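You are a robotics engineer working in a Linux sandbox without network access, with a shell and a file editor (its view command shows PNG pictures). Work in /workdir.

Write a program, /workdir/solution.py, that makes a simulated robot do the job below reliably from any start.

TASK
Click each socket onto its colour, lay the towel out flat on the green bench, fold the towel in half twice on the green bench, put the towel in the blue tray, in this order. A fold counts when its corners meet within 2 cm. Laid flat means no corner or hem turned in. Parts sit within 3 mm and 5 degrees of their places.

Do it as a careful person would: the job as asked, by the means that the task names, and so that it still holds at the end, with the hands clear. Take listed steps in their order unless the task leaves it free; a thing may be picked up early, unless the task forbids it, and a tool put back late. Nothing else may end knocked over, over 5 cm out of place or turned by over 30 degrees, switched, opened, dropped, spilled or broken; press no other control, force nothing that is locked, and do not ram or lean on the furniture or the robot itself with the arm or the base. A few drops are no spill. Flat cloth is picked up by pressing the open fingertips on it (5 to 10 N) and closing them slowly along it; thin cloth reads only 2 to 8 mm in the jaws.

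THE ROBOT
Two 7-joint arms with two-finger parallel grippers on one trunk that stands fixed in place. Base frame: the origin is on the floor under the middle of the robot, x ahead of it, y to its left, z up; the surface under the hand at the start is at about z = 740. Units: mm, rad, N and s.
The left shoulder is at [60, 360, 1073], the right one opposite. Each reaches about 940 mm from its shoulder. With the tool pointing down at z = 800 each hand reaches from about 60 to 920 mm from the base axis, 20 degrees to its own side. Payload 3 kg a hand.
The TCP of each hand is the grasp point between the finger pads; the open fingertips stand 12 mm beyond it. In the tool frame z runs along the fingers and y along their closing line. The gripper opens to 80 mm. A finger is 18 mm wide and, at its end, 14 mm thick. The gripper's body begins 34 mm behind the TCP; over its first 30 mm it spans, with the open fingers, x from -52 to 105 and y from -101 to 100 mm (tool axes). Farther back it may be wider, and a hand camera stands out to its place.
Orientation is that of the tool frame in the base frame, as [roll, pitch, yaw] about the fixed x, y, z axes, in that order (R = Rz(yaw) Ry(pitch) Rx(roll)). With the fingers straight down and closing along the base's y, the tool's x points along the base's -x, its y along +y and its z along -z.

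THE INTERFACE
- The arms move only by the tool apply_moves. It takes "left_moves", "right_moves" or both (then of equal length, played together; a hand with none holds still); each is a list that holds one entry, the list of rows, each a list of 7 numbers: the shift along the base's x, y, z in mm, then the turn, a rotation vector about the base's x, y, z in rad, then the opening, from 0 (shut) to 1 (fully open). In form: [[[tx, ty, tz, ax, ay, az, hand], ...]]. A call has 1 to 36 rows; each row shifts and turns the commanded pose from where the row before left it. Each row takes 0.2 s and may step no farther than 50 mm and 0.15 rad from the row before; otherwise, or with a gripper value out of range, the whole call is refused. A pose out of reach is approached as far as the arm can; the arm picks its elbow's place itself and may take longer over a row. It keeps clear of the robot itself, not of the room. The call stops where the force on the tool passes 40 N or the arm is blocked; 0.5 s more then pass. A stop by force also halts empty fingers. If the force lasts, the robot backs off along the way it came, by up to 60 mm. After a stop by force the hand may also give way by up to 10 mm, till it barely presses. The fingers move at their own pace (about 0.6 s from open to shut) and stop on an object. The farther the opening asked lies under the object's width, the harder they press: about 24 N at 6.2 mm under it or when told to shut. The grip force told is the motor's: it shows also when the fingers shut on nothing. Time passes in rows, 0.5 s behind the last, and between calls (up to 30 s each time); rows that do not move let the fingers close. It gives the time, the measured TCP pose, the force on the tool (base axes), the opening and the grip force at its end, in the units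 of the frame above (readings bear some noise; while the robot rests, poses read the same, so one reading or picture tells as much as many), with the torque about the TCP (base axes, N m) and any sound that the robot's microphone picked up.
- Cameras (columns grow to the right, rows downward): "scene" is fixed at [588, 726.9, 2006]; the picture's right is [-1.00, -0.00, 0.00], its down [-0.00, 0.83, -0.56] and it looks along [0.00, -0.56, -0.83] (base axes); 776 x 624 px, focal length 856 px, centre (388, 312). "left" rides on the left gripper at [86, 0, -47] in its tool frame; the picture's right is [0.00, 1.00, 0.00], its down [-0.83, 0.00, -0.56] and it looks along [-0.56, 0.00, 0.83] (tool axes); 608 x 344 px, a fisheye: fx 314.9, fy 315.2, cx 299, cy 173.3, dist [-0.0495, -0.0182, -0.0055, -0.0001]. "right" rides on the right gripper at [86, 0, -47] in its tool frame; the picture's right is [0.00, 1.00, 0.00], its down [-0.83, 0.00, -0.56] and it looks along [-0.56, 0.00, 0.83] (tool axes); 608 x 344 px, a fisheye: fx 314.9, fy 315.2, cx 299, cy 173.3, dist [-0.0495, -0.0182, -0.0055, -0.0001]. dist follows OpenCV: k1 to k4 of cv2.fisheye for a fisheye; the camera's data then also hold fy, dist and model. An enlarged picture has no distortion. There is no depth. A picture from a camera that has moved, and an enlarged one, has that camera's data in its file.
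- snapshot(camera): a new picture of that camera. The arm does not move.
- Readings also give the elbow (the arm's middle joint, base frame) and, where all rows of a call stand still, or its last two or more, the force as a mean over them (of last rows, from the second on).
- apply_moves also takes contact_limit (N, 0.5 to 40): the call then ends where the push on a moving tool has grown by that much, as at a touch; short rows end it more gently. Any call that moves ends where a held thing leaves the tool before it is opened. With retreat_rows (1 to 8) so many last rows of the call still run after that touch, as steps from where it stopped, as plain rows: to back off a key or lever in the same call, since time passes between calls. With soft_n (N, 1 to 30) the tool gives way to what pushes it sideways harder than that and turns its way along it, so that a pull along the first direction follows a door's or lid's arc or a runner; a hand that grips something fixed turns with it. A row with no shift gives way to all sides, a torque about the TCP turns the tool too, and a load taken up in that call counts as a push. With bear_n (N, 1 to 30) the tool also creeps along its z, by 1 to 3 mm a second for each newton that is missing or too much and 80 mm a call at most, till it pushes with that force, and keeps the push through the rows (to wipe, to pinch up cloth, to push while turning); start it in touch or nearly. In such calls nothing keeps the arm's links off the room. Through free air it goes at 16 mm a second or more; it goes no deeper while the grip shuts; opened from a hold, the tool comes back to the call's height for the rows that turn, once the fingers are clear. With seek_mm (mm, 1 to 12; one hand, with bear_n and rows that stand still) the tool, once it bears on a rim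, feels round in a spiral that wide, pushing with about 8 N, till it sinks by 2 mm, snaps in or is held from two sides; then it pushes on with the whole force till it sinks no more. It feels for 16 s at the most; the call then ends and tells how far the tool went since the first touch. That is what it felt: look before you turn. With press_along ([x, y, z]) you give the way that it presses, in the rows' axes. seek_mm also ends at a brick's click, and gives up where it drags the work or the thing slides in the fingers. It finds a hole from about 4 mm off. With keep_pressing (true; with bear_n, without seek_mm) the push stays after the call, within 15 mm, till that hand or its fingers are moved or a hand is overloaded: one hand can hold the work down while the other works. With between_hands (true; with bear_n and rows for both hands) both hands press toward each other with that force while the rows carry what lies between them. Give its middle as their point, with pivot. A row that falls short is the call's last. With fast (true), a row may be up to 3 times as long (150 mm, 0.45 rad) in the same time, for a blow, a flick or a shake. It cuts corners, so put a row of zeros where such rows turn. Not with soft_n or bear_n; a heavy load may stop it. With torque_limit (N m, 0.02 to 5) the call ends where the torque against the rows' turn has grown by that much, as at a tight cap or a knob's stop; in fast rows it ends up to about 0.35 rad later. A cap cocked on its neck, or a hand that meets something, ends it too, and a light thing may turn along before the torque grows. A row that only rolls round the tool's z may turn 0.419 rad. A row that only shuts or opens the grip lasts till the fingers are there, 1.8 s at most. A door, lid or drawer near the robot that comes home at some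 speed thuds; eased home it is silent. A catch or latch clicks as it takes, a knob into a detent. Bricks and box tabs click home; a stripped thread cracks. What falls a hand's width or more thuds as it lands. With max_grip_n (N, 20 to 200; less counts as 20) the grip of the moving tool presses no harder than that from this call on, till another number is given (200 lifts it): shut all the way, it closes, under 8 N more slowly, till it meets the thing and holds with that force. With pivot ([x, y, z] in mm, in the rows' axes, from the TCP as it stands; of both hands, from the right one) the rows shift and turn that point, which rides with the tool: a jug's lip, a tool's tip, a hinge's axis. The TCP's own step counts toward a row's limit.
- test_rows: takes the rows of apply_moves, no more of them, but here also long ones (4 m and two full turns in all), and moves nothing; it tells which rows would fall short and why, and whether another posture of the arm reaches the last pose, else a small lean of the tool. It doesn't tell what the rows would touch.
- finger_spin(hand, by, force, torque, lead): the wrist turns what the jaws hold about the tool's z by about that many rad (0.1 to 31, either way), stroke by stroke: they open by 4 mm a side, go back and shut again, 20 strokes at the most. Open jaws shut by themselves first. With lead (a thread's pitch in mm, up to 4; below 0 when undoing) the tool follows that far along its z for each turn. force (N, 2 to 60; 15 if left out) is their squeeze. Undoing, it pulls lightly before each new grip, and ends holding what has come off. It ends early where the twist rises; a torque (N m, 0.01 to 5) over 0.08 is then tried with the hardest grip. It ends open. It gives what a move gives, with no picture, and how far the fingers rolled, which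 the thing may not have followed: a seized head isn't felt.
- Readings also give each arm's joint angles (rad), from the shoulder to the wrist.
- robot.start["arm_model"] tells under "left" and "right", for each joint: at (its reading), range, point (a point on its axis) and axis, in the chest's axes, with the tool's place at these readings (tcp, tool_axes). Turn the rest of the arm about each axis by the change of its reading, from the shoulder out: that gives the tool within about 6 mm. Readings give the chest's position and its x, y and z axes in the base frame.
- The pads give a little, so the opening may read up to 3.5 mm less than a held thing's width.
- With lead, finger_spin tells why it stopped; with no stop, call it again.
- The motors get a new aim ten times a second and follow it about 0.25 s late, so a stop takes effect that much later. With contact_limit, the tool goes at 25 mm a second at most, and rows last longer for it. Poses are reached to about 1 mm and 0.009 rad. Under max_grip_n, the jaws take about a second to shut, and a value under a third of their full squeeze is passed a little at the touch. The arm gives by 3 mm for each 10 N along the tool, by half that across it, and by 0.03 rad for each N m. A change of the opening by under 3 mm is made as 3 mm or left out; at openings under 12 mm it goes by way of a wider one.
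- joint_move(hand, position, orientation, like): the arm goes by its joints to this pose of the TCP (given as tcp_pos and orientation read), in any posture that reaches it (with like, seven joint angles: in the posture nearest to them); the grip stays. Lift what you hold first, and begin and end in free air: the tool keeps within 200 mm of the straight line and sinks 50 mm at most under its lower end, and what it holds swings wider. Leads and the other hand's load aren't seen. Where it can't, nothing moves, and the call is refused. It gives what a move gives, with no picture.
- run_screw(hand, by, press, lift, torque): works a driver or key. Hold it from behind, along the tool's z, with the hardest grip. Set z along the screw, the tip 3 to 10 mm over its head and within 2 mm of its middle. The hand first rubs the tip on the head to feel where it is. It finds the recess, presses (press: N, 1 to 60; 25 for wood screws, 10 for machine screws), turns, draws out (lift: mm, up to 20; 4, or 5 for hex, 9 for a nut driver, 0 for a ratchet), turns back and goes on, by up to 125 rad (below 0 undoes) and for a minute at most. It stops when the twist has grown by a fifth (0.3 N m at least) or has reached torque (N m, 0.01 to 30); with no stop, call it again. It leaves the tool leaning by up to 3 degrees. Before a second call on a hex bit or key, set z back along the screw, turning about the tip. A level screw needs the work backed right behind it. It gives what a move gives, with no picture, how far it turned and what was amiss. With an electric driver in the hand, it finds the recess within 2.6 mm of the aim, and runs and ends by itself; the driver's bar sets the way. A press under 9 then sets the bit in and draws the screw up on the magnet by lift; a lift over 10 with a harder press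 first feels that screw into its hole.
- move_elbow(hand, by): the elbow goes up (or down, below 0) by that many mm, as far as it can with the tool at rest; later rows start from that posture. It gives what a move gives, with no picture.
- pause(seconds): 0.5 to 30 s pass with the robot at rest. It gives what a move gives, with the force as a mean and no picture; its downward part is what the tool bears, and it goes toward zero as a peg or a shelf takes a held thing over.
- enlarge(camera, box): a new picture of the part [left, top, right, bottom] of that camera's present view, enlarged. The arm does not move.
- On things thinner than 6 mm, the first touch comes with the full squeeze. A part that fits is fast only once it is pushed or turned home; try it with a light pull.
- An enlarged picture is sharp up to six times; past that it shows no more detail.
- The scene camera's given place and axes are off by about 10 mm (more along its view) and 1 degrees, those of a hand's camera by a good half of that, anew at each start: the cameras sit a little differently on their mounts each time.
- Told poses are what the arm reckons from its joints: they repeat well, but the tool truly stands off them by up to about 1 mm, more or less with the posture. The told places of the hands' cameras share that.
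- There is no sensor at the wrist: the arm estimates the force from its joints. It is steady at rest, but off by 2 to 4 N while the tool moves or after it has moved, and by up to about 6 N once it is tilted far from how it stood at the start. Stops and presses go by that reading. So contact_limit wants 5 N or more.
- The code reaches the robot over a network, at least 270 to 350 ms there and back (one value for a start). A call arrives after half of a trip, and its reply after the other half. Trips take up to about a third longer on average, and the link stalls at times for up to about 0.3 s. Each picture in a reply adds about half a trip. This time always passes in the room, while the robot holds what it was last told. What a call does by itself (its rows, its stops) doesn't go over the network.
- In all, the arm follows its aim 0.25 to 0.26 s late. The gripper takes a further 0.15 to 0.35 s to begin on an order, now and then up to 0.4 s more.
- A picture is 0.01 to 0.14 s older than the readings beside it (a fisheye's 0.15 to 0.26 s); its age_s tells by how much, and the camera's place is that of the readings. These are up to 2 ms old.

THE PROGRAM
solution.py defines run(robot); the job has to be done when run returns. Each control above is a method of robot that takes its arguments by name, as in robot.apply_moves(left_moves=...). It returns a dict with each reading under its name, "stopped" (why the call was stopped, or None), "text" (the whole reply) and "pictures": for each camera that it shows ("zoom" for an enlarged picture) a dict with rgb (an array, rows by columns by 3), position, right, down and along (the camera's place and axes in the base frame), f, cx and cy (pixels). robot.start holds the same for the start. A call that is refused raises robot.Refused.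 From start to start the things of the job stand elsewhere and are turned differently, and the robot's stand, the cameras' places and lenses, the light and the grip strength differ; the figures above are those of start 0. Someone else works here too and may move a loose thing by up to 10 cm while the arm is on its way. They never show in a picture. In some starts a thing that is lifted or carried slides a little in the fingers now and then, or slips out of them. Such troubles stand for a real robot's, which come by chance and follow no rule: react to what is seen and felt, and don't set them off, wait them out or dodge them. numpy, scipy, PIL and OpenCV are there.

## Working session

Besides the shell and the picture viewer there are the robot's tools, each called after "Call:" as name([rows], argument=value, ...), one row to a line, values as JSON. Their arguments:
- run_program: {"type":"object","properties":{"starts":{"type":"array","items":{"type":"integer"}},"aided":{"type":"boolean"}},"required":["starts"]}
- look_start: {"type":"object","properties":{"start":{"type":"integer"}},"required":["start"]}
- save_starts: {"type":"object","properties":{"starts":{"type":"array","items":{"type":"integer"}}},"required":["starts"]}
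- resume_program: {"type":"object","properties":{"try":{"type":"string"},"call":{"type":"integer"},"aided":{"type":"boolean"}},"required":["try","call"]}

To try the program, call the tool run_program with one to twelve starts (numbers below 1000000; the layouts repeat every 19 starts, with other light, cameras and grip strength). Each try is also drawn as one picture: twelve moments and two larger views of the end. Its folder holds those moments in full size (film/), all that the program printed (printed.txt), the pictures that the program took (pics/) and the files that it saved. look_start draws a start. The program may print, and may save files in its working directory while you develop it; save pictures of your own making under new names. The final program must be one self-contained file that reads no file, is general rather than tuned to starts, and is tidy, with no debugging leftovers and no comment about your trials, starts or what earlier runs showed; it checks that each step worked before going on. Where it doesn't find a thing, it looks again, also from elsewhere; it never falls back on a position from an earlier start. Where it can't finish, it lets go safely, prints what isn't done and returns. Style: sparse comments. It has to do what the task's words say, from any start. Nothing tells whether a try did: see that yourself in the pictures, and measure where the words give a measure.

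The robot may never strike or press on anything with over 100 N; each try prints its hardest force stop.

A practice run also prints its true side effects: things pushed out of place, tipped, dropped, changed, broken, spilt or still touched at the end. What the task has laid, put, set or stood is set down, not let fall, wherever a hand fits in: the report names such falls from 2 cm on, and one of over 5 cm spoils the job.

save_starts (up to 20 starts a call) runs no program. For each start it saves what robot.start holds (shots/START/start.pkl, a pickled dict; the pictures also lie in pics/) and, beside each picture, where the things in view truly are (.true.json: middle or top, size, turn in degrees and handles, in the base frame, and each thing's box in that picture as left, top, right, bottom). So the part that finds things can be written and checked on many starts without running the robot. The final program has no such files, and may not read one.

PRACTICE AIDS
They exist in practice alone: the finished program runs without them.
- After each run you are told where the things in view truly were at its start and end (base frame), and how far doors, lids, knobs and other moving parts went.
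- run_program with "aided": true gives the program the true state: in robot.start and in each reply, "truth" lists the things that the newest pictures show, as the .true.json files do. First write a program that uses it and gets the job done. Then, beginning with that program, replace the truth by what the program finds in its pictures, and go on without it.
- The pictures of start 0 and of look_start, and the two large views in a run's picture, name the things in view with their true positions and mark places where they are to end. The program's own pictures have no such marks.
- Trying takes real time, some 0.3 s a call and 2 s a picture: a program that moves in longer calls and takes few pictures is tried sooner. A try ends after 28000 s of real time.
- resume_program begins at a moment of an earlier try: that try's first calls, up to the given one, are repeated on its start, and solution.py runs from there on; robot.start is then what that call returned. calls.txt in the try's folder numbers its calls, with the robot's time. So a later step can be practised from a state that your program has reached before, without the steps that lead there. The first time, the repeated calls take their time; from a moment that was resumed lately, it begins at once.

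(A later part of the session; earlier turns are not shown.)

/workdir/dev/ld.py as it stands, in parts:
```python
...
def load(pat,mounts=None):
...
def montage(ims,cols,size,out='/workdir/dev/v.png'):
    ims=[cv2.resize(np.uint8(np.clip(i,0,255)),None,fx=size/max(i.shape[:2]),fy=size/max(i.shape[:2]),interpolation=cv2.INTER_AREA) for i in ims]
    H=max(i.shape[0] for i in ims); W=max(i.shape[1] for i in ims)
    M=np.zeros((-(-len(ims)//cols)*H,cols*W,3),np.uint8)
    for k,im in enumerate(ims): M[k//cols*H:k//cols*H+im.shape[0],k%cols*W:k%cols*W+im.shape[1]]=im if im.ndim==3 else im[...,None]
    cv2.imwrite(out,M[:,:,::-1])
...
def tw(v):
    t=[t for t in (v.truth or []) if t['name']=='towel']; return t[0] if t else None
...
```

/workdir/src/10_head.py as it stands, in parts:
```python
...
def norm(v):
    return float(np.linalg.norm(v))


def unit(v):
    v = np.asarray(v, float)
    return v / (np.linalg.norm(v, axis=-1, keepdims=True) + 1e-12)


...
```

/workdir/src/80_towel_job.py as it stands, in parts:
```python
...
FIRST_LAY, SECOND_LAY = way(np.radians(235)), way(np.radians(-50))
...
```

```bash
cd /workdir; cat dev/pk.py; for r in 047 050 057 068; do python3 dev/pk.py "${r}_*" all | cut -c1-150; done; grep -h "^hangs" runs/068_*/log.txt | cut -c1-150
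```

```text
exec(open('/workdir/dev/ld.py').read())
import re
def one(run,n):
    return load(f'{run}/v{n:03d}_*')[0]
def corners(run,n): return np.array(tw(one(run,n))['own_corners'])
def offs(C,u,v):
    P=np.c_[C[:,:2]@u,C[:,:2]@v]; P-=P.mean(0); D=np.linalg.norm(C[:,None]-C,axis=2)
    return 'u %s v %s z %s max %d pairs %d'%(P[:,0].round().astype(int),P[:,1].round().astype(int),(C[:,2]-740).astype(int),D.max(),max(D[0,1],D[2,3],D[0,3],D[1,2]))
for d in sorted(glob.glob('/workdir/runs/'+sys.argv[1])):
    run=os.path.basename(d); L=open(d+'/log.txt').read().split('\n')
    last=0; flat=None; st=None
    for i,l in enumerate(L):
        m=re.search(r' v(\d+)_',l)
        if m: last=int(m.group(1))
        if l.startswith('## fold 1'): flat=last; st=None
        if l.startswith('## fold 2'):
            C0=corners(run,flat); C=corners(run,last); B=np.argsort(C0[:,0])[:2]; T=np.argsort(C0[:,0])[2:]
            B=B[np.argsort(C[B,0])]; T=T[np.argsort(C[T,0])]; st=1; pin=[]; strip=C
        if l.startswith('pinched') and st: pin.append(l[8:])
        if l.startswith('STATE') and st==1:
            st=None
            if len(pin)!=1 and len(sys.argv)<3: continue
            C=corners(run,last); order=[T[0],B[0],B[1],T[1]]
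            if C[T[0],2]+C[B[0],2]<0: pass
            P=towel_of([one(run,n) for n in range(last-3,last+1)]); k=P.facing(SECOND_LAY); u=-P.normals[k]; v=P.normals[(k+1)%4]
            print(run[9:],last,*pin,offs(C[order],u,v),P.lengths.round().astype(int),P.gaps.round().astype(int)); st=2
        if l.startswith('IN TRAY') and st==2:
            C=corners(run,last); P=Towel([one(run,last-1),one(run,last)],mid_of([one(run,last)]),z=CLOTH+5); k=P.facing([0,-1]); u=-P.normals[k]; v=P.normals[(k+1)%4]
            print('      tray',offs(C[order],u,v),P.lengths.round().astype(int),P.gaps.round().astype(int)); st=None
380 230 (5.40 3.70) u [ 2  2  1 -6] v [-1 -1 -2  4] z [17  6  1  1] max 18 pairs 18 [191 187 189 183] [6 3 4 4]
      tray u [-5  4  3 -2] v [-4 -1 -1  5] z [20 10  6  5] max 17 pairs 17 [193 185 181 195] [8 4 1 2]
381 169 (2.60 3.80) (4.60) u [  2   7   9 -18] v [  7 -16  -6  15] z [ 3 15  1  1] max 42 pairs 34 [188 186 188 199] [16  8  3  6]
381 218 (2.40 4.10) (12.20) u [ -3  13  11 -21] v [  3  -8 -14  18] z [1 2 1 6] max 44 pairs 44 [189 183 191 199] [24  4  1 12]
382 117 (2.20 3.60) (3.20) (4.00) u [-20  15  13  -9] v [ 27 -20 -17  10] z [1 3 1 1] max 57 pairs 57 [209 188 187 215] [36  7 10  4]
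382 149 u [ 184  183 -186 -181] v [ 1 -6  1  4] z [1 1 2 2] max 370 pairs 369 [188 378 182 369] [4 9 2 3]
382 215 u [ 190  181 -187 -184] v [ 3 -6 -3  7] z [10  4  1  9] max 377 pairs 374 [183 377 181 377] [6 2 3 6]
382 244 (4.70 3.60) u [-4  5  4 -5] v [-1 -2 -1  3] z [14  3  1  1] max 15 pairs 13 [189 184 189 181] [4 4 4 6]
384 122 (2.40 4.50) (4.20) u [ -9  13  10 -13] v [  9 -12  -8  11] z [1 1 1 1] max 35 pairs 30 [190 179 186 201] [22  9  1  5]
384 178 (2.40 6.60) (2.80) (3.10) u [ 106  125 -124 -107] v [ 4 -3 -3  2] z [7 1 1 2] max 252 pairs 252 [183 328 198 260] [ 2 21 38  3]
384 211 (2.40 4.50) (5.90) u [-14  24  27 -36] v [ 62 -69 -62  69] z [2 4 1 7] max 154 pairs 150 [235 237 179 174] [ 2 60  1  7]
385 106 (4.30 4.00) u [ 2  4  2 -8] v [ 2 -3 -2  3] z [8 2 1 1] max 13 pairs 12 [191 186 189 180] [4 3 6 3]
385 161 (4.00 2.50) (8.30) u [  6   3   1 -10] v [-2 -4  3  3] z [3 2 2 1] max 16 pairs 16 [197 172 175 185] [ 5  6 14  4]
385 213 (2.50 4.00) (2.50) (2.90) u [ 105  141 -129 -117] v [ 10 -10   0   0] z [3 1 4 2] max 271 pairs 271 [173 316 196 273] [ 7  5 19  0]
385 242 (2.20 4.00) (4.30) u [ -1  13  -2 -11] v [  3 -15   4   8] z [11  1  1  2] max 33 pairs 25 [188 183 189 195] [19  3  3  6]
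385 287 (2.50 4.00) (4.30) u [ -5  11  10 -17] v [  7  -6 -15  14] z [8 1 1 1] max 38 pairs 38 [189 182 189 196] [19  6  3  7]
387 106 (2.20 4.00) (2.20) (3.40) u [-16  10  17 -11] v [ 16  -6 -18   8] z [1 4 1 1] max 45 pairs 36 [201 185 184 205] [26  9  7  5]
387 175 (4.50 4.00) u [  2   5   4 -11] v [ 0 -2  0  3] z [9 9 1 1] max 18 pairs 15 [191 180 190 182] [5 4 4 4]
      tray u [-13  -2  13   3] v [ 5  3 -6 -2] z [10 13  5  5] max 27 pairs 18 [187 176 189 196] [ 2  2  3 16]
388 102 (6.50 2.00) (3.20) (3.60) u [ 3  5 -1 -8] v [-13 -11  10  14] z [7 5 3 1] max 29 pairs 29 [215 195 182 185] [ 6 16  4  5]
388 139 (6.00 4.10) u [ 1  6  1 -8] v [ 0 -2 -2  5] z [10  5  3  1] max 15 pairs 14 [192 185 187 183] [6 4 5 3]
      tray u [-6  5  3 -2] v [ 2 -2 -2  3] z [12  9  8  5] max 11 pairs 11 [191 187 180 193] [7 4 3 3]
390 199 (2.30 3.70) (3.70) u [ -7  14  11 -18] v [  2 -11 -10  18] z [21  3  1  2] max 41 pairs 39 [190 184 191 197] [27  5  2  3]
390 295 u [ 174  190 -182 -182] v [ 3  2 -7  2] z [3 1 5 4] max 371 pairs 371 [184 380 180 372] [2 8 2 3]
390 340 (4.10 3.90) u [  2   6   2 -10] v [ 1 -2 -3  4] z [14  8  4  5] max 17 pairs 15 [191 180 185 179] [8 5 4 2]
      tray u [-12   3   6   3] v [  7 -11   0   5] z [23 29 13 14] max 23 pairs 23 [185 184 176 195] [5 4 7 4]
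393 201 (4.10 3.50) u [ 0  1  3 -4] v [ 4 -2  0 -1] z [5 4 3 1] max 7 pairs 7 [189 183 188 183] [3 5 4 6]
393 247 (2.20 5.10) (2.20) (2.70) u [ 135  131 -137 -130] v [ 8  4 -7 -5] z [9 1 1 2] max 272 pairs 268 [181 310 187 280] [ 3 12  1  5]
393 288 (4.10 1.90) (3.20) (4.90) u [ 1  6  0 -8] v [-7 -4  3  8] z [6 3 3 2] max 17 pairs 17 [196 192 184 182] [6 9 6 2]
      tray u [-13   9   5   0] v [ 0 -6  1  5] z [10  8  7  7] max 22 pairs 22 [183 180 187 189] [4 3 9 5]
396 133 (2.20 4.20) (2.80) (3.10) u [ 122  141 -139 -125] v [ 3 -5 -1  2] z [1 1 1 3] max 281 pairs 281 [176 327 193 285] [ 2 14 22  1]
396 162 (2.20 4.20) (2.20) (4.80) u [  9  10   7 -26] v [-5 -7 -5 17] z [3 1 1 1] max 43 pairs 41 [199 181 187 197] [21  7  5  1]
396 227 (2.50 3.90) (3.90) u [  3   3  12 -18] v [  6   2 -16   9] z [8 6 1 8] max 39 pairs 39 [187 178 190 193] [13  4  3  6]
      tray u [-19 -17  15  20] v [ 10   6 -12  -4] z [14 13  7 12] max 40 pairs 40 [186 180 191 194] [1 7 7 9]
398 161 (2.30 2.30) (2.70 4.30) (3.10) u [ 116  143 -139 -121] v [  4 -16   3   9] z [1 1 2 1] max 282 pairs 282 [178 279 179 287] [18  3  7  4]
398 330 (2.30 4.30) (4.70) u [ -8  14  10 -16] v [  7  -9 -12  14] z [5 2 1 1] max 37 pairs 36 [188 181 188 195] [23  6  3  5]
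400 52 (3.20 2.30) (6.50) u [ 1  4  1 -6] v [ 4  3 -6 -1] z [11  9  3  1] max 13 pairs 13 [199 179 180 183] [ 7 12  4  6]
400 98 (2.30 2.20) (4.30) u [-22  27  34 -39] v [ 85 -86 -70  71] z [4 6 6 1] max 185 pairs 185 [252 253 182 259] [66 62 14 13]
401 85 (2.20 5.10) u [-18  27  32 -41] v [ 64 -90 -44  70] z [1 1 3 1] max 185 pairs 168 [248 254 172 253] [59 68  1  8]
402 52 (3.40 4.20) u [  2   5   3 -10] v [ 0 -1 -4  5] z [4 3 2 1] max 16 pairs 16 [193 169 179 184] [6 5 5 5]
402 94 (2.20 3.60) u [  9 -10  -1   2] v [ 112 -115 -104  107] z [1 2 1 1] max 234 pairs 234 [274 197 257 189] [ 3 27 33 39]
403 57 (2.10 3.90) u [-24  29  29 -35] v [ 48 -38 -61  50] z [1 1 1 3] max 133 pairs 133 [226 209 177 229] [44 37  1  8]
403 107 (2.10 3.60) u [-20  32  28 -40] v [ 60 -49 -75  64] z [6 3 1 1] max 158 pairs 158 [205 236 175 239] [54 51  3  5]
405 76 (5.10 5.50) u [ 0  4  3 -7] v [ 3 -2 -2  1] z [5 4 1 1] max 11 pairs 10 [191 185 189 186] [4 5 6 7]
      tray u [-8  2  4  2] v [-9  0  2  7] z [12 12  7  5] max 18 pairs 18 [201 151 172 189] [ 4 15  8  7]
406 56 (2.30 2.90) (4.50) u [ 12   0 -12   0] v [  98  -93 -104   99] z [9 1 1 1] max 202 pairs 202 [290 185 283 169] [54 12 46 38]
406 101 (0.00 2.30) (0.00 3.10) (0.00 3.60) u [ 156  160 -161 -155] v [  7   7 -11  -3] z [ 3  1  4 11] max 336 pairs 336 [195 244 199 363] [28  5  2 
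408 52 (2.10 4.90) u [ 11  11 -21  -1] v [ 44 -47 -55  58] z [1 2 1 1] max 113 pairs 113 [208 183 181 180] [10 11  1  9]
414 65 (2.50 3.60) u [ -2   6   6 -10] v [ 3 -3 -6  6] z [5 5 2 1] max 19 pairs 19 [191 183 183 182] [ 9  8  6 13]
414 111 (2.60 4.00) u [-18  33  23 -39] v [ 63 -32 -95  65] z [ 1 13  1  1] max 178 pairs 178 [213 235 183 191] [ 6 43  2  9]
417 72 (3.80 4.00) u [-10   7   6  -3] v [ 4 -3 -4  3] z [4 5 4 1] max 17 pairs 17 [187 185 188 184] [8 8 4 8]
      tray u [-19   5   8   6] v [ 5 -2 -5  2] z [ 7 10 10  5] max 28 pairs 25 [192 186 180 187] [4 3 1 3]
380 127 (3.40) u [  5   7 -11   0] v [  4   4 -17   8] z [15  1  4  1] max 28 pairs 28 [191 186 188 184] [5 4 4 6]
      tray u [ -3  11 -10   2] v [  5   2 -15   7] z [16  5  9  5] max 27 pairs 27 [ 96 379 100 381] [ 1  1 15  1]
381 125 (3.80) u [ 0  5  2 -8] v [ 1 -3 -1  3] z [7 7 7 1] max 16 pairs 12 [191 183 186 182] [5 2 4 5]
      tray u [-16   5   4   7] v [ 1 -3  0  3] z [10 13 12  5] max 23 pairs 23 [190 187 177 184] [4 4 2 1]
383 246 (6.00) u [-4  5  4 -5] v [ 3 -2 -4  3] z [5 3 1 1] max 11 pairs 11 [191 182 185 183] [5 6 2 4]
      tray u [-20   4   8   8] v [ 3 -1 -3  1] z [10  7  7  5] max 28 pairs 28 [194 180 177 182] [6 5 0 3]
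393 115 (5.70) u [-6  4  5 -3] v [ 4 -2  0 -2] z [12  4  3  1] max 14 pairs 14 [189 188 187 188] [3 7 4 6]
393 173 (3.00) (3.50) u [  2   6   5 -13] v [ 1 -1 -3  2] z [10  4  2  1] max 19 pairs 19 [189 186 186 184] [2 3 4 2]
396 124 (4.20) u [  5   7   2 -14] v [ 0 -4 -1  5] z [7 5 2 1] max 23 pairs 20 [189 183 183 182] [4 4 4 2]
      tray u [-17   7   5   5] v [ 7 -7 -2  2] z [13 14  7  5] max 26 pairs 26 [193 187 185 186] [6 2 3 3]
398 138 (3.10) (12.10) u [ -7  12  12 -17] v [ 11   7 -20   1] z [3 1 1 1] max 35 pairs 34 [202 196 183 191] [ 4 24  8  1]
398 170 (3.10) (2.70) (3.10) u [ 168  166 -167 -167] v [ 0 -4  1  3] z [4 1 5 7] max 349 pairs 349 [200 253 204 376] [44  4  2 40]
405 102 (4.20) u [  3   6   6 -15] v [ 3 -4 -7  8] z [4 3 1 1] max 24 pairs 24 [188 183 189 186] [8 5 7 2]
      tray u [-17   6   6   6] v [ 8 -4 -5  2] z [9 8 7 5] max 26 pairs 25 [194 185 182 183] [7 3 3 3]
410 99 (3.10) (3.10) (5.20) u [  3   6   3 -13] v [-2 -2 -2  5] z [12  2  1  1] max 20 pairs 20 [194 183 187 188] [7 3 3 3]
      tray u [-14   6   7   1] v [ 0 -1 -1  2] z [17  7  5  5] max 24 pairs 22 [190 187 186 190] [4 4 3 3]
413 105 (3.80) u [ -4   8  12 -15] v [ 4  0  2 -6] z [ 8 11  1  3] max 29 pairs 29 [ 79 650  86 660] [2 8 8 4]
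413 163 (3.50) u [ 0  6  3 -8] v [ 2  3  0 -5] z [4 4 2 1] max 16 pairs 12 [ 73 639  92 665] [2 0 4 9]
      tray u [-1  1  0  1] v [ 1 -1  0  1] z [9 8 7 5] max 4 pairs 4 [193 186 181 188] [7 5 1 2]
383 69 (1.80) (2.80) (3.50) u [  6   7   2 -15] v [ 14   7 -15  -6] z [1 1 1 1] max 31 pairs 31 [217 194 186 184] [ 4 27  8  2]
409 86 (3.00) (6.20) u [  4   4   4 -12] v [ 1 -3 -1  3] z [11  8  2  1] max 19 pairs 19 [189 179 185 178] [4 2 4 1]
      tray u [-17   5   6   6] v [ 6 -6  0  0] z [13 13  7  5] max 25 pairs 25 [190 178 180 184] [4 6 3 4]
420 50 (4.10) u [ 10  10   5 -25] v [-1 -8 -4 12] z [4 3 1 1] max 40 pairs 37 [185 178 187 191] [8 8 4 1]
      tray u [ 3  3  0 -7] v [ 0 -4 -2  6] z [10  9  7  5] max 14 pairs 12 [197 176 173 180] [8 7 0 2]
422 66 (3.20) (5.20) u [  3   4   5 -13] v [ 1 -2 -5  5] z [5 3 1 1] max 20 pairs 20 [192 188 182 186] [5 3 7 2]
422 107 (2.90) (5.00) u [ 2  3  4 -9] v [-2  0 -2  3] z [10  5  3  1] max 14 pairs 14 [189 186 186 184] [4 3 6 3]
423 58 (3.20) (4.20) u [  5   8   1 -14] v [-2 -5  0  7] z [3 2 3 1] max 24 pairs 20 [198 183 183 188] [10  2  4  0]
423 111 (2.70) (3.60) u [  9  12   8 -29] v [  5   2   4 -12] z [3 1 1 1] max 43 pairs 41 [189 181 186 189] [5 3 5 2]
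425 113 (2.20) (3.30) (3.40) u [-2 -5 13 -6] v [  7   6 -11  -2] z [2 1 3 1] max 25 pairs 25 [202 173 175 199] [16  8 13  5]
427 61 (2.70) (5.30) u [ 29  27  26 -82] v [ 23  22  25 -71] z [4 2 1 1] max 142 pairs 142 [187 180 187 192] [4 6 5 4]
429 83 (2.90) (4.30) u [-4  6  4 -6] v [ 1 -1 -2  2] z [ 8 11  1  1] max 16 pairs 10 [188 182 186 188] [5 4 4 4]
      tray u [-16   6   6   5] v [ 4 -1 -2 -1] z [ 9 16  6  5] max 23 pairs 23 [170 179 183 192] [4 3 3 6]
431 65 (2.90) (3.60) u [  7   7  -3 -11] v [-1 -4 -1  7] z [2 1 2 1] max 21 pairs 19 [195 184 186 189] [10  4  6  2]
      tray u [ 3  2 -1 -3] v [ 0 -2 -1  4] z [10  9  7  5] max 8 pairs 8 [192 173 173 174] [6 6 6 3]
431 116 (2.70) (3.40) u [  2   6   3 -11] v [ 4  3 -7  1] z [9 7 2 1] max 17 pairs 16 [195 189 186 188] [ 5 11  5  6]
433 51 (3.10) (12.10) (3.10) u [ 158  159 -159 -158] v [-2  1 -2  3] z [14  1  1  8] max 337 pairs 337 [206 227 210 369] [50  4  4 46]
433 108 (3.10) (2.80) (3.40) u [-13 -10  31  -7] v [ 21  14 -36   1] z [8 1 1 1] max 71 pairs 64 [214 173 185 233] [56  9  7  1]
434 54 (1.50) (3.00) (3.30) u [ 173  176 -173 -176] v [ 0 -3  1  2] z [3 2 1 3] max 361 pairs 358 [196 282 195 376] [30  2  1 26]
434 86 (2.40) (3.30) (3.00) u [ 161  162 -162 -161] v [ 2  2 -4  0] z [13 11  5  8] max 336 pairs 336 [191 261 192 355] [28  5  2 33]
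436 61 (2.50) (9.70) (4.30) u [  4   4   3 -11] v [-4 -2  0  5] z [6 5 3 2] max 17 pairs 17 [193 184 187 183] [4 4 6 4]
      tray u [-13   8   7  -1] v [ 1 -4  0  3] z [11 11  6  6] max 21 pairs 21 [190 181 181 180] [3 3 4 8]
hangs (4.50 3.50) v065_fold_again open 0.07 z [-21, -19, -15, -4] d [24, 19, 51, 33, 40, 46]
hangs (5.10 3.50) v082_fold_again open 0.06 z [-24, -4, -15, -20] d [28, 71, 16, 36, 51, 58]
hangs (4.30 4.10) v046_fold_again open 0.07 z [-14, -23, -19, 8] d [24, 16, 45, 76, 37, 59]
hangs (4.90 5.20) v062_fold_again open 0.05 z [-22, -27, -32, -17] d [13, 22, 17, 42, 35, 30]
hangs (6.70 5.00) v103_fold_again open 0.06 z [-23, -20, -14, -17] d [5, 26, 46, 18, 31, 21]
hangs (5.10 3.80) v054_fold_again open 0.07 z [-10, -20, -23, -10] d [15, 13, 14, 23, 27, 16]
hangs (4.80 3.60) v107_fold_again open 0.07 z [-11, 1, -22, -16] d [82, 54, 19, 16, 34, 70]
hangs (4.60 3.30) v109_fold_again open 0.06 z [-19, 0, 3, -5] d [22, 19, 56, 37, 31, 37]
hangs (4.20 4.90) v057_fold_again open 0.06 z [-19, -17, -11, 8] d [35, 8, 60, 34, 39, 60]
hangs (6.50 4.00) v079_fold_again open 0.06 z [-21, -10, -25, -25] d [32, 15, 23, 9, 30, 27]
hangs (4.60 3.60) v061_fold_again open 0.07 z [-21, -19, -17, -8] d [10, 15, 17, 16, 24, 11]
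hangs (4.40 3.40) v112_fold_again open 0.07 z [-20, -23, -21, -15] d [17, 18, 38, 12, 34, 25]
hangs (3.40 3.40) v104_fold_again open 0.08 z [-58, -10, -5, -12] d [62, 16, 49, 57, 77, 37]
hangs (5.40 4.00) v057_fold_again open 0.06 z [-23, -19, -11, -10] d [9, 19, 32, 15, 28, 17]
```

```bash
cd /workdir; for d in runs/05[1-9]_* runs/06[0-7]_*; do case $d in runs/057*) continue;; esac; echo "== $d"; grep -E "^(VARIANT|BENCH|SETTLED|scooped|at [0-9]|TRAY|spine|pinched|arch)" $d/log.txt | sed 's/v[0-9]*_[a-z_0-9]* //; s#/tmp.*##' | cut -c1-190; done 2>/dev/null | head -150
```

```text
== runs/051_start408
VARIANT {'kind': 'hard', 'E': 10, 'roll': 0.08, 'W': 76, 'M': 12}
pinched both (8.00 3.80)
== runs/052_start408
VARIANT {'kind': 'first', 'E': 5, 'roll': 0.2, 'W': 60, 'V': 60, 'h': 70, 'in': 12, 'tilt': 0.0}
pinched (4.90)
pinched (6.60)
pinched both (6.60 4.90)
== runs/053_start408
VARIANT {'kind': 'first', 'E': 7, 'roll': 0.2, 'W': 52, 'V': 52, 'h': 45, 'in': 8, 'tilt': 0.0, 'lay': 1}
pinched (6.30)
pinched (6.30)
pinched both (6.30 6.30)
== runs/054_start408
VARIANT {'kind': 'first', 'E': 6, 'roll': 0.2, 'W': 60, 'V': 68, 'h': 62, 'tilt': 0, 'see': 0, 'lay': 1, 'in': 10}
pinched (4.50)
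pinched (3.80)
pinched both (3.80 4.50)
== runs/055_start408
VARIANT {'W': 56, 'tents': [(50, 6, 0), (70, 12, 0), (70, 12, 0.25), (90, 18, 0.25), (110, 26, 0.25), (110, 26, 0.45), (130, 36, 0.45), (150, 46, 0.45)]}
pinched (6.30)
== runs/056_start408
VARIANT {'W': 56, 'L': 14, 'V': 76, 'h': 68, 'i': 11, 't': 0.05, 'z': 6, 'lay': 1}
pinched (6.30)
pinched both (6.60 6.30)
== runs/058_start408
VARIANT {'strip': 1, 'W': 56, 'lift': [(0, 12), (40, 20)], 'path': ((-260, 25), (-170, 60), (-70, 60), (20, 40), (44, 14))} /workdir/runs/058_start408
pinched (6.60)
arch 6.30 64 v005_take_both_layers
BENCH u (-7 1 -1 -10) v (5 1 -1 3) z (5 5 1 1) max 12
spine 14.70 56 open 0.23 z [1, 5, 6, 1] d [4, 11, 5, 10, 11, 11]
scooped L4-L3 -4 L1-L2 -4 L3-L2 0 max 11 z (5 6 1 1) w 14.70
at 0 L4-L3 -7 L1-L2 -5 L3-L2 0 max 12 z (5 6 1 1) w 12.60
at 1 L4-L3 -13 L1-L2 -4 L3-L2 0 max 17 z (6 7 1 1) w 11.90
at 2 L4-L3 -13 L1-L2 -5 L3-L2 0 max 17 z (6 7 1 1) w 11.90
at 3 L4-L3 -11 L1-L2 -2 L3-L2 -1 max 17 z (6 7 1 1) w 11.90
at 4 L4-L3 -12 L1-L2 -3 L3-L2 0 max 18 z (5 3 1 1) w 11.90
at 5 L4-L3 -12 L1-L2 2 L3-L2 -1 max 20 z (9 11 7 5) w 11.90
at 6 L4-L3 -13 L1-L2 1 L3-L2 -1 max 20 z (9 11 7 5) w 11.90
TRAY u (-19 0 0 0) v (4 0 0 2) z (9 11 7 5) max 19
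== runs/059_start408
VARIANT {'order': [1, 2, 3, 0], 'corner': 1, 'W': 60, 'lift': [(0, 12), (30, 25)], 'path': ((-230, 50), (-130, 60), (0, 60), (70, 40), (105, 14))} /workdir/runs/059_start408
BENCH u (-7 1 -1 -10) v (5 1 -1 3) z (5 5 1 1) max 12
spine 3.80 60 open 0.23 z [1, 5, 5, 1] d [5, 8, 4, 9, 12, 8]
scooped L4-L3 0 L1-L2 -2 L3-L2 0 max 12 z (5 5 1 1) w 29.70
== runs/060_start408
VARIANT {'order': [1, 2, 3, 0], 'corner': 1, 'W': 60, 'lift': [(0, 12), (30, 25)], 'path': ((-230, 50), (-130, 60), (0, 60), (70, 40), (105, 14))} /workdir/runs/060_start408
BENCH u (-7 1 -1 -10) v (5 1 -1 3) z (5 5 1 1) max 12
spine 3.80 60 open 0.23 z [1, 5, 5, 1] d [6, 8, 4, 10, 12, 8]
scooped L4-L3 0 L1-L2 -2 L3-L2 1 max 12 z (5 5 1 1) w 3.80
at 0 L4-L3 0 L1-L2 -2 L3-L2 1 max 12 z (5 5 1 1) w 3.50
at 1 L4-L3 0 L1-L2 -2 L3-L2 -2 max 12 z (5 5 1 1) w 3.50
at 2 L4-L3 -1 L1-L2 -1 L3-L2 -1 max 11 z (5 5 1 1) w 3.50
at 3 L4-L3 -1 L1-L2 -2 L3-L2 -5 max 14 z (5 5 1 1) w 3.50
at 4 L4-L3 1 L1-L2 2 L3-L2 -6 max 21 z (44 44 45 35) w 3.50
at 5 L4-L3 -1 L1-L2 0 L3-L2 -9 max 20 z (11 10 5 5) w 3.50
at 6 L4-L3 -1 L1-L2 0 L3-L2 -10 max 20 z (11 10 5 5) w 3.50
TRAY u (-6 -1 1 -5) v (-2 -6 6 13) z (11 10 5 5) max 20
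== runs/061_start408
VARIANT {'W': 52, 'in': 24, 'pin': 8, 'tilt': 0.03, 'pull': 18, 'N': 6, 'n': 2}
== runs/062_start408
VARIANT {'order': [1, 2, 3, 0], 'corner': 1, 'side': 20, 'W': 54, 'lift': [(0, 12), (30, 25)], 'path': ((-230, 60), (-130, 80), (0, 80), (70, 50), (105, 14))} /workdir/runs/062_start408
BENCH u (-7 1 -1 -10) v (5 1 -1 3) z (5 5 1 1) max 12
spine 8.40 54 open 0.23 z [1, 5, 4, 1] d [4, 9, 3, 10, 11, 10]
scooped L4-L3 -4 L1-L2 -2 L3-L2 0 max 11 z (5 4 1 1) w 8.40
at 0 L4-L3 -4 L1-L2 -1 L3-L2 0 max 11 z (5 4 1 1) w 8.00
at 1 L4-L3 -4 L1-L2 -1 L3-L2 -4 max 15 z (6 5 1 1) w 8.00
at 2 L4-L3 -4 L1-L2 -2 L3-L2 -6 max 15 z (6 5 1 1) w 8.00
at 3 L4-L3 -5 L1-L2 -1 L3-L2 -6 max 15 z (6 5 1 1) w 8.00
at 4 L4-L3 -9 L1-L2 -1 L3-L2 -5 max 19 z (39 37 40 44) w 8.00
at 5 L4-L3 -10 L1-L2 0 L3-L2 -8 max 20 z (11 10 6 5) w 8.00
at 6 L4-L3 -10 L1-L2 1 L3-L2 -9 max 21 z (11 10 6 5) w 8.00
TRAY u (-19 -1 1 -5) v (-3 -5 5 11) z (11 11 6 5) max 22
== runs/063_start408
VARIANT {'order': [1, 2, 3, 0], 'hang': 1, 'W': 56, 'lift': [(0, 12), (-10, 70), (-50, 140), (-70, 200)], 'path': ((-190, 190), (-150, 160), (-100, 135), (-60, 105), (-25, 70), (10, 40), (50
BENCH u (-7 1 -1 -10) v (5 1 -1 3) z (5 5 1 1) max 12
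spine 14.70 56 open 0.23 z [1, 5, 6, 1] d [4, 9, 5, 9, 11, 9]
scooped L4-L3 -3 L1-L2 -4 L3-L2 0 max 11 z (5 6 1 1) w 14.70
at 1 L4-L3 -9 L1-L2 -4 L3-L2 -1 max 15 z (5 6 1 1) w 12.90
at 3 L4-L3 -13 L1-L2 8 L3-L2 2 max 76 z (72 53 45 38) w 12.90
at 5 L4-L3 -14 L1-L2 2 L3-L2 2 max 53 z (28 9 2 1) w 12.90
at 7 L4-L3 -14 L1-L2 -1 L3-L2 28 max 42 z (14 1 1 2) w 12.90
at 9 L4-L3 -9 L1-L2 -15 L3-L2 0 max 36 z (11 18 14 15) w 12.90
TRAY u (-16 0 0 2) v (0 0 0 -32) z (9 10 5 5) max 36
== runs/064_start408
VARIANT {'order': [1, 2, 3, 0], 'W': 38, 'lift': [(0, 8), (40, 12)], 'path': ((-240, 14), (-160, 42), (-90, 42), (20, 30), (58, 12)), 'looks': (1, 3, 4, 5)} /workdir/runs/064_start408
BENCH u (-7 1 -1 -10) v (5 1 -1 3) z (5 5 1 1) max 12
spine 14.00 38 open 0.25 z [1, 5, 5, 1] d [5, 8, 4, 8, 11, 8]
scooped L4-L3 -2 L1-L2 -4 L3-L2 1 max 11 z (5 5 1 1) w 14.00
at 1 L4-L3 -11 L1-L2 -5 L3-L2 1 max 16 z (5 6 1 1) w 3.10
at 3 L4-L3 -10 L1-L2 -4 L3-L2 0 max 16 z (5 6 1 1) w 3.10
at 4 L4-L3 -11 L1-L2 -4 L3-L2 0 max 18 z (5 6 1 1) w 3.10
at 5 L4-L3 5 L1-L2 1 L3-L2 0 max 20 z (18 36 34 32) w 3.10
TRAY u (-19 0 0 1) v (11 1 -1 2) z (8 11 7 5) max 22
== runs/065_start408
VARIANT {'order': [1, 2, 3, 0], 'W': 78, 'stops': (54, 32), 'lift': [(0, 8), (40, 12)], 'path': ((-240, 14), (-160, 45), (-90, 45), (10, 30), (38, 12)), 'looks': (1, 4)} /workdir/runs/065_st
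BENCH u (-7 1 -1 -10) v (5 1 -1 3) z (5 5 1 1) max 12
spine 9.80 [555.9,-121.9,756.9]
scooped L4-L3 -3 L1-L2 -4 L3-L2 1 max 12 z (5 4 1 1) w 9.80
at 1 L4-L3 -2 L1-L2 -1 L3-L2 0 max 9 z (5 5 1 1) w 8.40
at 4 L4-L3 -9 L1-L2 2 L3-L2 0 max 16 z (5 6 2 1) w 8.40
TRAY u (-7 -1 1 2) v (3 1 -1 4) z (32 38 37 36) max 10
== runs/066_start408
VARIANT {'order': [1, 2, 3, 0], 'W': 78, 'lift': [(0, 8), (40, 15)], 'path': ((-250, 25), (-175, 66), (-80, 66), (10, 42), (40, 14)), 'looks': (1, 3, 4, 5)} /workdir/runs/066_start408
BENCH u (-7 1 -1 -10) v (5 1 -1 3) z (5 5 1 1) max 12
spine 8.40 [555.0,-121.8,755.1]
scooped L4-L3 0 L1-L2 -3 L3-L2 1 max 11 z (5 4 1 1) w 8.40
at 1 L4-L3 0 L1-L2 -1 L3-L2 0 max 8 z (5 4 1 1) w 8.40
at 3 L4-L3 -1 L1-L2 0 L3-L2 0 max 8 z (5 4 2 1) w 8.00
at 4 L4-L3 -3 L1-L2 2 L3-L2 0 max 8 z (7 4 2 1) w 8.00
at 5 L4-L3 -3 L1-L2 5 L3-L2 -1 max 15 z (11 10 7 5) w 8.00
TRAY u (-6 -1 1 8) v (2 1 -1 -1) z (11 10 7 5) max 15
== runs/067_start408
VARIANT {'order': [1, 2, 3, 0], 'W': 78, 'settle': 45, 'lift': [(0, 8), (10, 15)], 'path': ((-250, 25), (-175, 66), (-80, 66), (10, 42), (40, 14)), 'looks': (3,)} /workdir/runs/067_start408
BENCH u (-7 1 -1 -10) v (5 1 -1 3) z (5 5 1 1) max 12
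spine 8.80 [555.8,-122.5,756.2]
SETTLED u (-5 0 0 -7) v (5 0 0 7) z (5 5 1 1) max 10
spine 9.40 [567.4,-145.8,754.9]
scooped L4-L3 -6 L1-L2 -2 L3-L2 0 max 11 z (5 6 1 1) w 9.40
at 3 L4-L3 -9 L1-L2 0 L3-L2 -1 max 12 z (7 6 1 1) w 8.80
TRAY u (-14 0 0 -2) v (-2 0 0 4) z (11 12 6 5) max 14
```

```bash
cd /workdir; cat dev/ld.py | head -40; cat > dev/hang.py <<'E'
exec(open('/workdir/dev/ld.py').read())
import re
def one(run,n): return load(f'{run}/v{n:03d}_*')[0]
def corners(run,n): return np.array(tw(one(run,n))['own_corners'])
for d in sorted(glob.glob('/workdir/runs/'+sys.argv[1])):
    run=os.path.basename(d); L=open(d+'/log.txt').read().split('\n')
    last=0; flat=None; st=None
    for i,l in enumerate(L):
        m=re.search(r' v(\d+)_',l)
        if m: last=int(m.group(1))
        if l.startswith('## fold 1'): flat=last; st=None
        if l.startswith('## fold 2'):
            C0=corners(run,flat); C=corners(run,last); B=np.argsort(C0[:,0])[:2]; T=np.argsort(C0[:,0])[2:]
            B=B[np.argsort(C[B,0])]; T=T[np.argsort(C[T,0])]; order=[T[0],B[0],B[1],T[1]]; pin=[]; st=1
            u=unit(C[B[1],:2]-C[B[0],:2]); S=C[order][:,:2]@u; strip='strip %d %d len %d %d'%(S[1]-S[0],S[3]-S[2],S[2]-S[1],S[3]-S[0]); ar=''
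        if l.startswith('pinched') and st: pin.append(l[9:12])
        if l.startswith('arch') and st:
            x=one(run,last); C=corners(run,last)[order]; p=np.array(x['now']['left_tcp_pos']); ar='a'+l[5:8]+' arch r %s'%np.linalg.norm(C-p,axis=1).round().astype(int)
        if l.startswith('hangs') and st:
            x=one(run,last); C=corners(run,last)[order]; p=np.array(x['now']['left_tcp_pos']); hang='hang r %s'%np.linalg.norm(C-p,axis=1).round().astype(int); st=2
        if l.startswith('STATE') and st==2:
            st=None; C=corners(run,last)[order]; u=-SECOND_LAY; P=C[:,:2]@u
            print(run[9:],*pin,strip,ar,hang,'bench',(P-P[1:3].mean()).round().astype(int))
E
python3 dev/hang.py '068_*'; python3 dev/hang.py '057_*'
```

```text
import pickle,glob,os,sys,time
for f in sorted(glob.glob('/workdir/src/[0-9]*.py')): exec(compile(open(f).read(),f,'exec'))
def note(*a): print(*a)
np.set_printoptions(precision=2,suppress=True,linewidth=170)
def load(pat,mounts=None):
    out=[]
    for f in sorted(glob.glob('/workdir/runs/'+pat+'.pkl')):
        d=pickle.load(open(f,'rb'))
        if isinstance(d,dict):
            pic=d['pic']; pic['rgb']=cv2.imdecode(pic['rgb'],1); v=View(pic,d['camera'],mounts[d['camera']] if mounts else d['mount']); v.truth=d['truth']; v.now=d['now']
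            v.free=np.unpackbits(d['free'])[:v.free.size].reshape(v.free.shape).astype(np.float32)
        else:
            pic,tr=d[:2]; cam='right' if ('R' in os.path.basename(f)) else 'left'
            v=View(pic,cam,mounts[cam] if mounts else np.zeros(6)); v.truth=tr
        v.name=f; out.append(v)
    return out
def montage(ims,cols,size,out='/workdir/dev/v.png'):
    ims=[cv2.resize(np.uint8(np.clip(i,0,255)),None,fx=size/max(i.shape[:2]),fy=size/max(i.shape[:2]),interpolation=cv2.INTER_AREA) for i in ims]
    H=max(i.shape[0] for i in ims); W=max(i.shape[1] for i in ims)
    M=np.zeros((-(-len(ims)//cols)*H,cols*W,3),np.uint8)
    for k,im in enumerate(ims): M[k//cols*H:k//cols*H+im.shape[0],k%cols*W:k%cols*W+im.shape[1]]=im if im.ndim==3 else im[...,None]
    cv2.imwrite(out,M[:,:,::-1])
def dots(im,uv,col=(0,255,255),r=1):
    for p in np.clip(np.reshape(uv,(-1,2)),-999,9999): cv2.circle(im,(int(p[0]*16),int(p[1]*16)),int(r*16),col,-1,cv2.LINE_AA,4)
    return im
def surveys(run):
    vs=[v for v in load(run+'/v*_listcomp')+load(run+'/v*_views_round')]
    vs.sort(key=lambda v:v.name); out=[]; i=0
    num=lambda v:int(os.path.basename(v.name)[1:4])
    while i+3<len(vs):
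        if [v.camera for v in vs[i:i+4]]==['left','right']*2 and num(vs[i+3])-num(vs[i])==3 and min(v.now[v.camera+'_tcp_pos'][2] for v in vs[i:i+4])>1000: out.append(vs[i:i+4]); i+=4
        else: i+=1
    return out
def tw(v):
    t=[t for t in (v.truth or []) if t['name']=='towel']; return t[0] if t else None
def mid_of(vs):
    return np.mean([(v.p+v.axes[:,2]*(BENCH-v.p[2])/v.axes[2,2])[:2] for v in vs],0)
def towel_of(vs):
    T=Towel(vs,mid_of(vs)); T.views=vs; return T
def draw(T,k=0,r=260,marks=True,centre=None,text=None):Traceback (most recent call last):
  File "/workdir/dev/hang.py", line 18, in <module>
    x=one(run,last); C=corners(run,last)[order]; p=np.array(x['now']['left_tcp_pos']); ar='a'+l[5:8]+' arch r %s'%np.linalg.norm(C-p,axis=1).round().astype(int)
                                                            ~^^^^^^^
TypeError: 'View' object is not subscriptable
Traceback (most recent call last):
  File "/workdir/dev/hang.py", line 18, in <module>
    x=one(run,last); C=corners(run,last)[order]; p=np.array(x['now']['left_tcp_pos']); ar='a'+l[5:8]+' arch r %s'%np.linalg.norm(C-p,axis=1).round().astype(int)
                                                            ~^^^^^^^
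TypeError: 'View' object is not subscriptable
```

```bash
cd /workdir; sed -i "s/x\['now'\]/x.now/g" dev/hang.py; python3 dev/hang.py '068_*'; python3 dev/hang.py '057_*'
```

```text
383 1.8 2.8 3.5 strip 3 -11 len 371 364 a4.5 arch r [154 153 145 133] hang r [156 159 162 147] bench [  3   3  -3 -20]
409 3.0 6.2 strip 4 -10 len 365 359 a6.5 arch r [153 151 147 134] hang r [157 160 164 147] bench [  0   0   0 -17]
420 4.1 strip 7 -7 len 367 367 a4.6 arch r [153 151 143 130] hang r [158 163 159 137] bench [  2   3  -3 -36]
422 3.2 5.2 strip 0 -5 len 371 366 a5.2 arch r [150 150 152 147] hang r [162 165 170 156] bench [ -2  -1   1 -19]
422 2.9 5.0 strip -1 0 len 368 366 a6.8 arch r [147 150 152 149] hang r [156 161 164 160] bench [ -2  -1   1 -12]
423 3.2 4.2 strip -3 0 len 371 369 a6.5 arch r [149 152 146 142] hang r [154 162 164 151] bench [  1   3  -3 -18]
423 2.7 3.6 strip 0 -7 len 372 365 a5.7 arch r [154 155 148 138] hang r [156 158 162 145] bench [ -1   2  -2 -39]
425 2.2 3.3 3.4 strip -1 -1 len 368 365 a7.6 arch r [134 135 156 151] hang r [138 140 159 150] bench [ -7 -10  10 -10]
427 2.7 5.3 strip 0 -7 len 370 362 a4.2 arch r [154 154 146 131] hang r [152 157 160 138] bench [  2   1  -1 -95]
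429 2.9 4.3 strip -8 0 len 370 361 a6.5 arch r [143 150 153 152] hang r [152 167 165 161] bench [ -9   1  -1 -11]
431 2.9 3.6 strip -3 3 len 370 370 a6.5 arch r [141 145 152 153] hang r [147 160 158 157] bench [  4   5  -5 -15]
431 2.7 3.4 strip 1 1 len 369 373 a4.6 arch r [146 149 152 151] hang r [157 162 163 161] bench [ -2   1  -1 -15]
433 3.1 2.8 3.4 strip 0 -11 len 368 356 a3.7 arch r [127 137 180 166] hang r [148 151 200 153] bench [-27 -23  23 -19]
436 2.5 9.7 4.3 strip -2 -4 len 371 363 a5.4 arch r [150 154 154 150] hang r [154 159 163 150] bench [  0   1  -1 -15]
380 3.4 strip 1 12 len 352 366 a6.1 arch r [150 152 134 148] hang r [160 168 154 165] bench [ 5  8 -8  0]
381 3.8 strip -1 -4 len 372 365 a5.3 arch r [151 153 151 146] hang r [161 170 168 162] bench [ -4   2  -2 -13]
383 6.0 strip -11 -1 len 371 358 a5.0 arch r [142 152 153 152] hang r [154 168 168 164] bench [ -9   0   0 -10]
393 5.7 strip -2 -3 len 370 364 a5.1 arch r [146 149 164 160] hang r [166 180 183 176] bench [-11   0   0  -7]
393 3.0 3.5 strip -1 -8 len 369 360 a4.9 arch r [140 143 138 130] hang r [157 166 168 151] bench [ -3   0   0 -19]
396 4.2 strip 0 -5 len 371 365 a4.8 arch r [150 151 153 148] hang r [165 171 169 163] bench [  0   2  -2 -20]
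398 3.1 12. strip -1 -3 len 373 367 a4.7 arch r [144 152 164 152] hang r [158 180 179 160] bench [-18   0   0 -29]
405 4.2 strip 0 -5 len 369 365 a6.7 arch r [167 168 153 147] hang r [177 182 184 165] bench [ -3   1  -1 -21]
410 3.1 3.1 5.2 strip 0 -1 len 373 371 a6.1 arch r [151 152 153 151] hang r [155 162 160 159] bench [ -1   1  -1 -18]
413 3.8 strip 0 -3 len 367 363 a4.9 arch r [147 149 157 146] hang r [161 168 181 159] bench [ -8  -2   2 -24]
413 3.5 strip -5 -2 len 374 365 a4.6 arch r [167 172 165 161] hang r [180 188 187 178] bench [ -3   2  -2 -13]
```

```bash
cd /workdir; cat > dev/hang2.py <<'E'
exec(open('/workdir/dev/ld.py').read())
import re
def one(run,n): return load(f'{run}/v{n:03d}_*')[0]
def corners(run,n): return np.array(tw(one(run,n))['own_corners'])
ims=[]
for d in sorted(glob.glob('/workdir/runs/'+sys.argv[1])):
    run=os.path.basename(d); L=open(d+'/log.txt').read().split('\n')
    last=0; flat=None; st=None
    for i,l in enumerate(L):
        m=re.search(r' v(\d+)_',l)
        if m: last=int(m.group(1))
        if l.startswith('## fold 1'): flat=last; st=None
        if l.startswith('## fold 2'):
            C0=corners(run,flat); C=corners(run,last); B=np.argsort(C0[:,0])[:2]; T=np.argsort(C0[:,0])[2:]
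            B=B[np.argsort(C[B,0])]; T=T[np.argsort(C[T,0])]; order=[T[0],B[0],B[1],T[1]]; pin=[]; st=1
            C0=C0[order]; strip='flat z %s far %d near %d | strip z %s'%((C0[:,2]-740).astype(int),norm(C0[0]-C0[3]),norm(C0[1]-C0[2]),(C[order][:,2]-740).astype(int))
        if l.startswith('hangs') and st:
            x=one(run,last); C=corners(run,last)[order]; p=np.array(x.now['left_tcp_pos']); hang='hang dx %s dy %s z %s'%((C[:,0]-p[0]).round().astype(int),(C[:,1]-p[1]).round().astype(int),(C[:,2]-740).round().astype(int)); st=2; im=x.rgb
        if l.startswith('STATE') and st==2:
            st=None; C=corners(run,last)[order]; u=-SECOND_LAY; P=C[:,:2]@u
            print(run[9:],strip,hang,'bench',(P-P[1:3].mean()).round().astype(int)); ims.append(im*(255 if im.max()<=1.01 else 1))
montage(ims,5,320)
E
python3 dev/hang2.py '057_*'; python3 dev/hang2.py '068_*'
```

```text
Traceback (most recent call last):
  File "/workdir/dev/hang2.py", line 18, in <module>
    x=one(run,last); C=corners(run,last)[order]; p=np.array(x.now['left_tcp_pos']); hang='hang dx %s dy %s z %s'%((C[:,0]-p[0]).round().astype(int),(C[:,1]-p[1]).round().astype(int),(C[:,2]-740).round().astype(int)); st=2; im=x.rgb
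                                                                                                                                                                                                                                  ^^^^^
AttributeError: 'View' object has no attribute 'rgb'
Traceback (most recent call last):
  File "/workdir/dev/hang2.py", line 18, in <module>
    x=one(run,last); C=corners(run,last)[order]; p=np.array(x.now['left_tcp_pos']); hang='hang dx %s dy %s z %s'%((C[:,0]-p[0]).round().astype(int),(C[:,1]-p[1]).round().astype(int),(C[:,2]-740).round().astype(int)); st=2; im=x.rgb
                                                                                                                                                                                                                                  ^^^^^
AttributeError: 'View' object has no attribute 'rgb'
```

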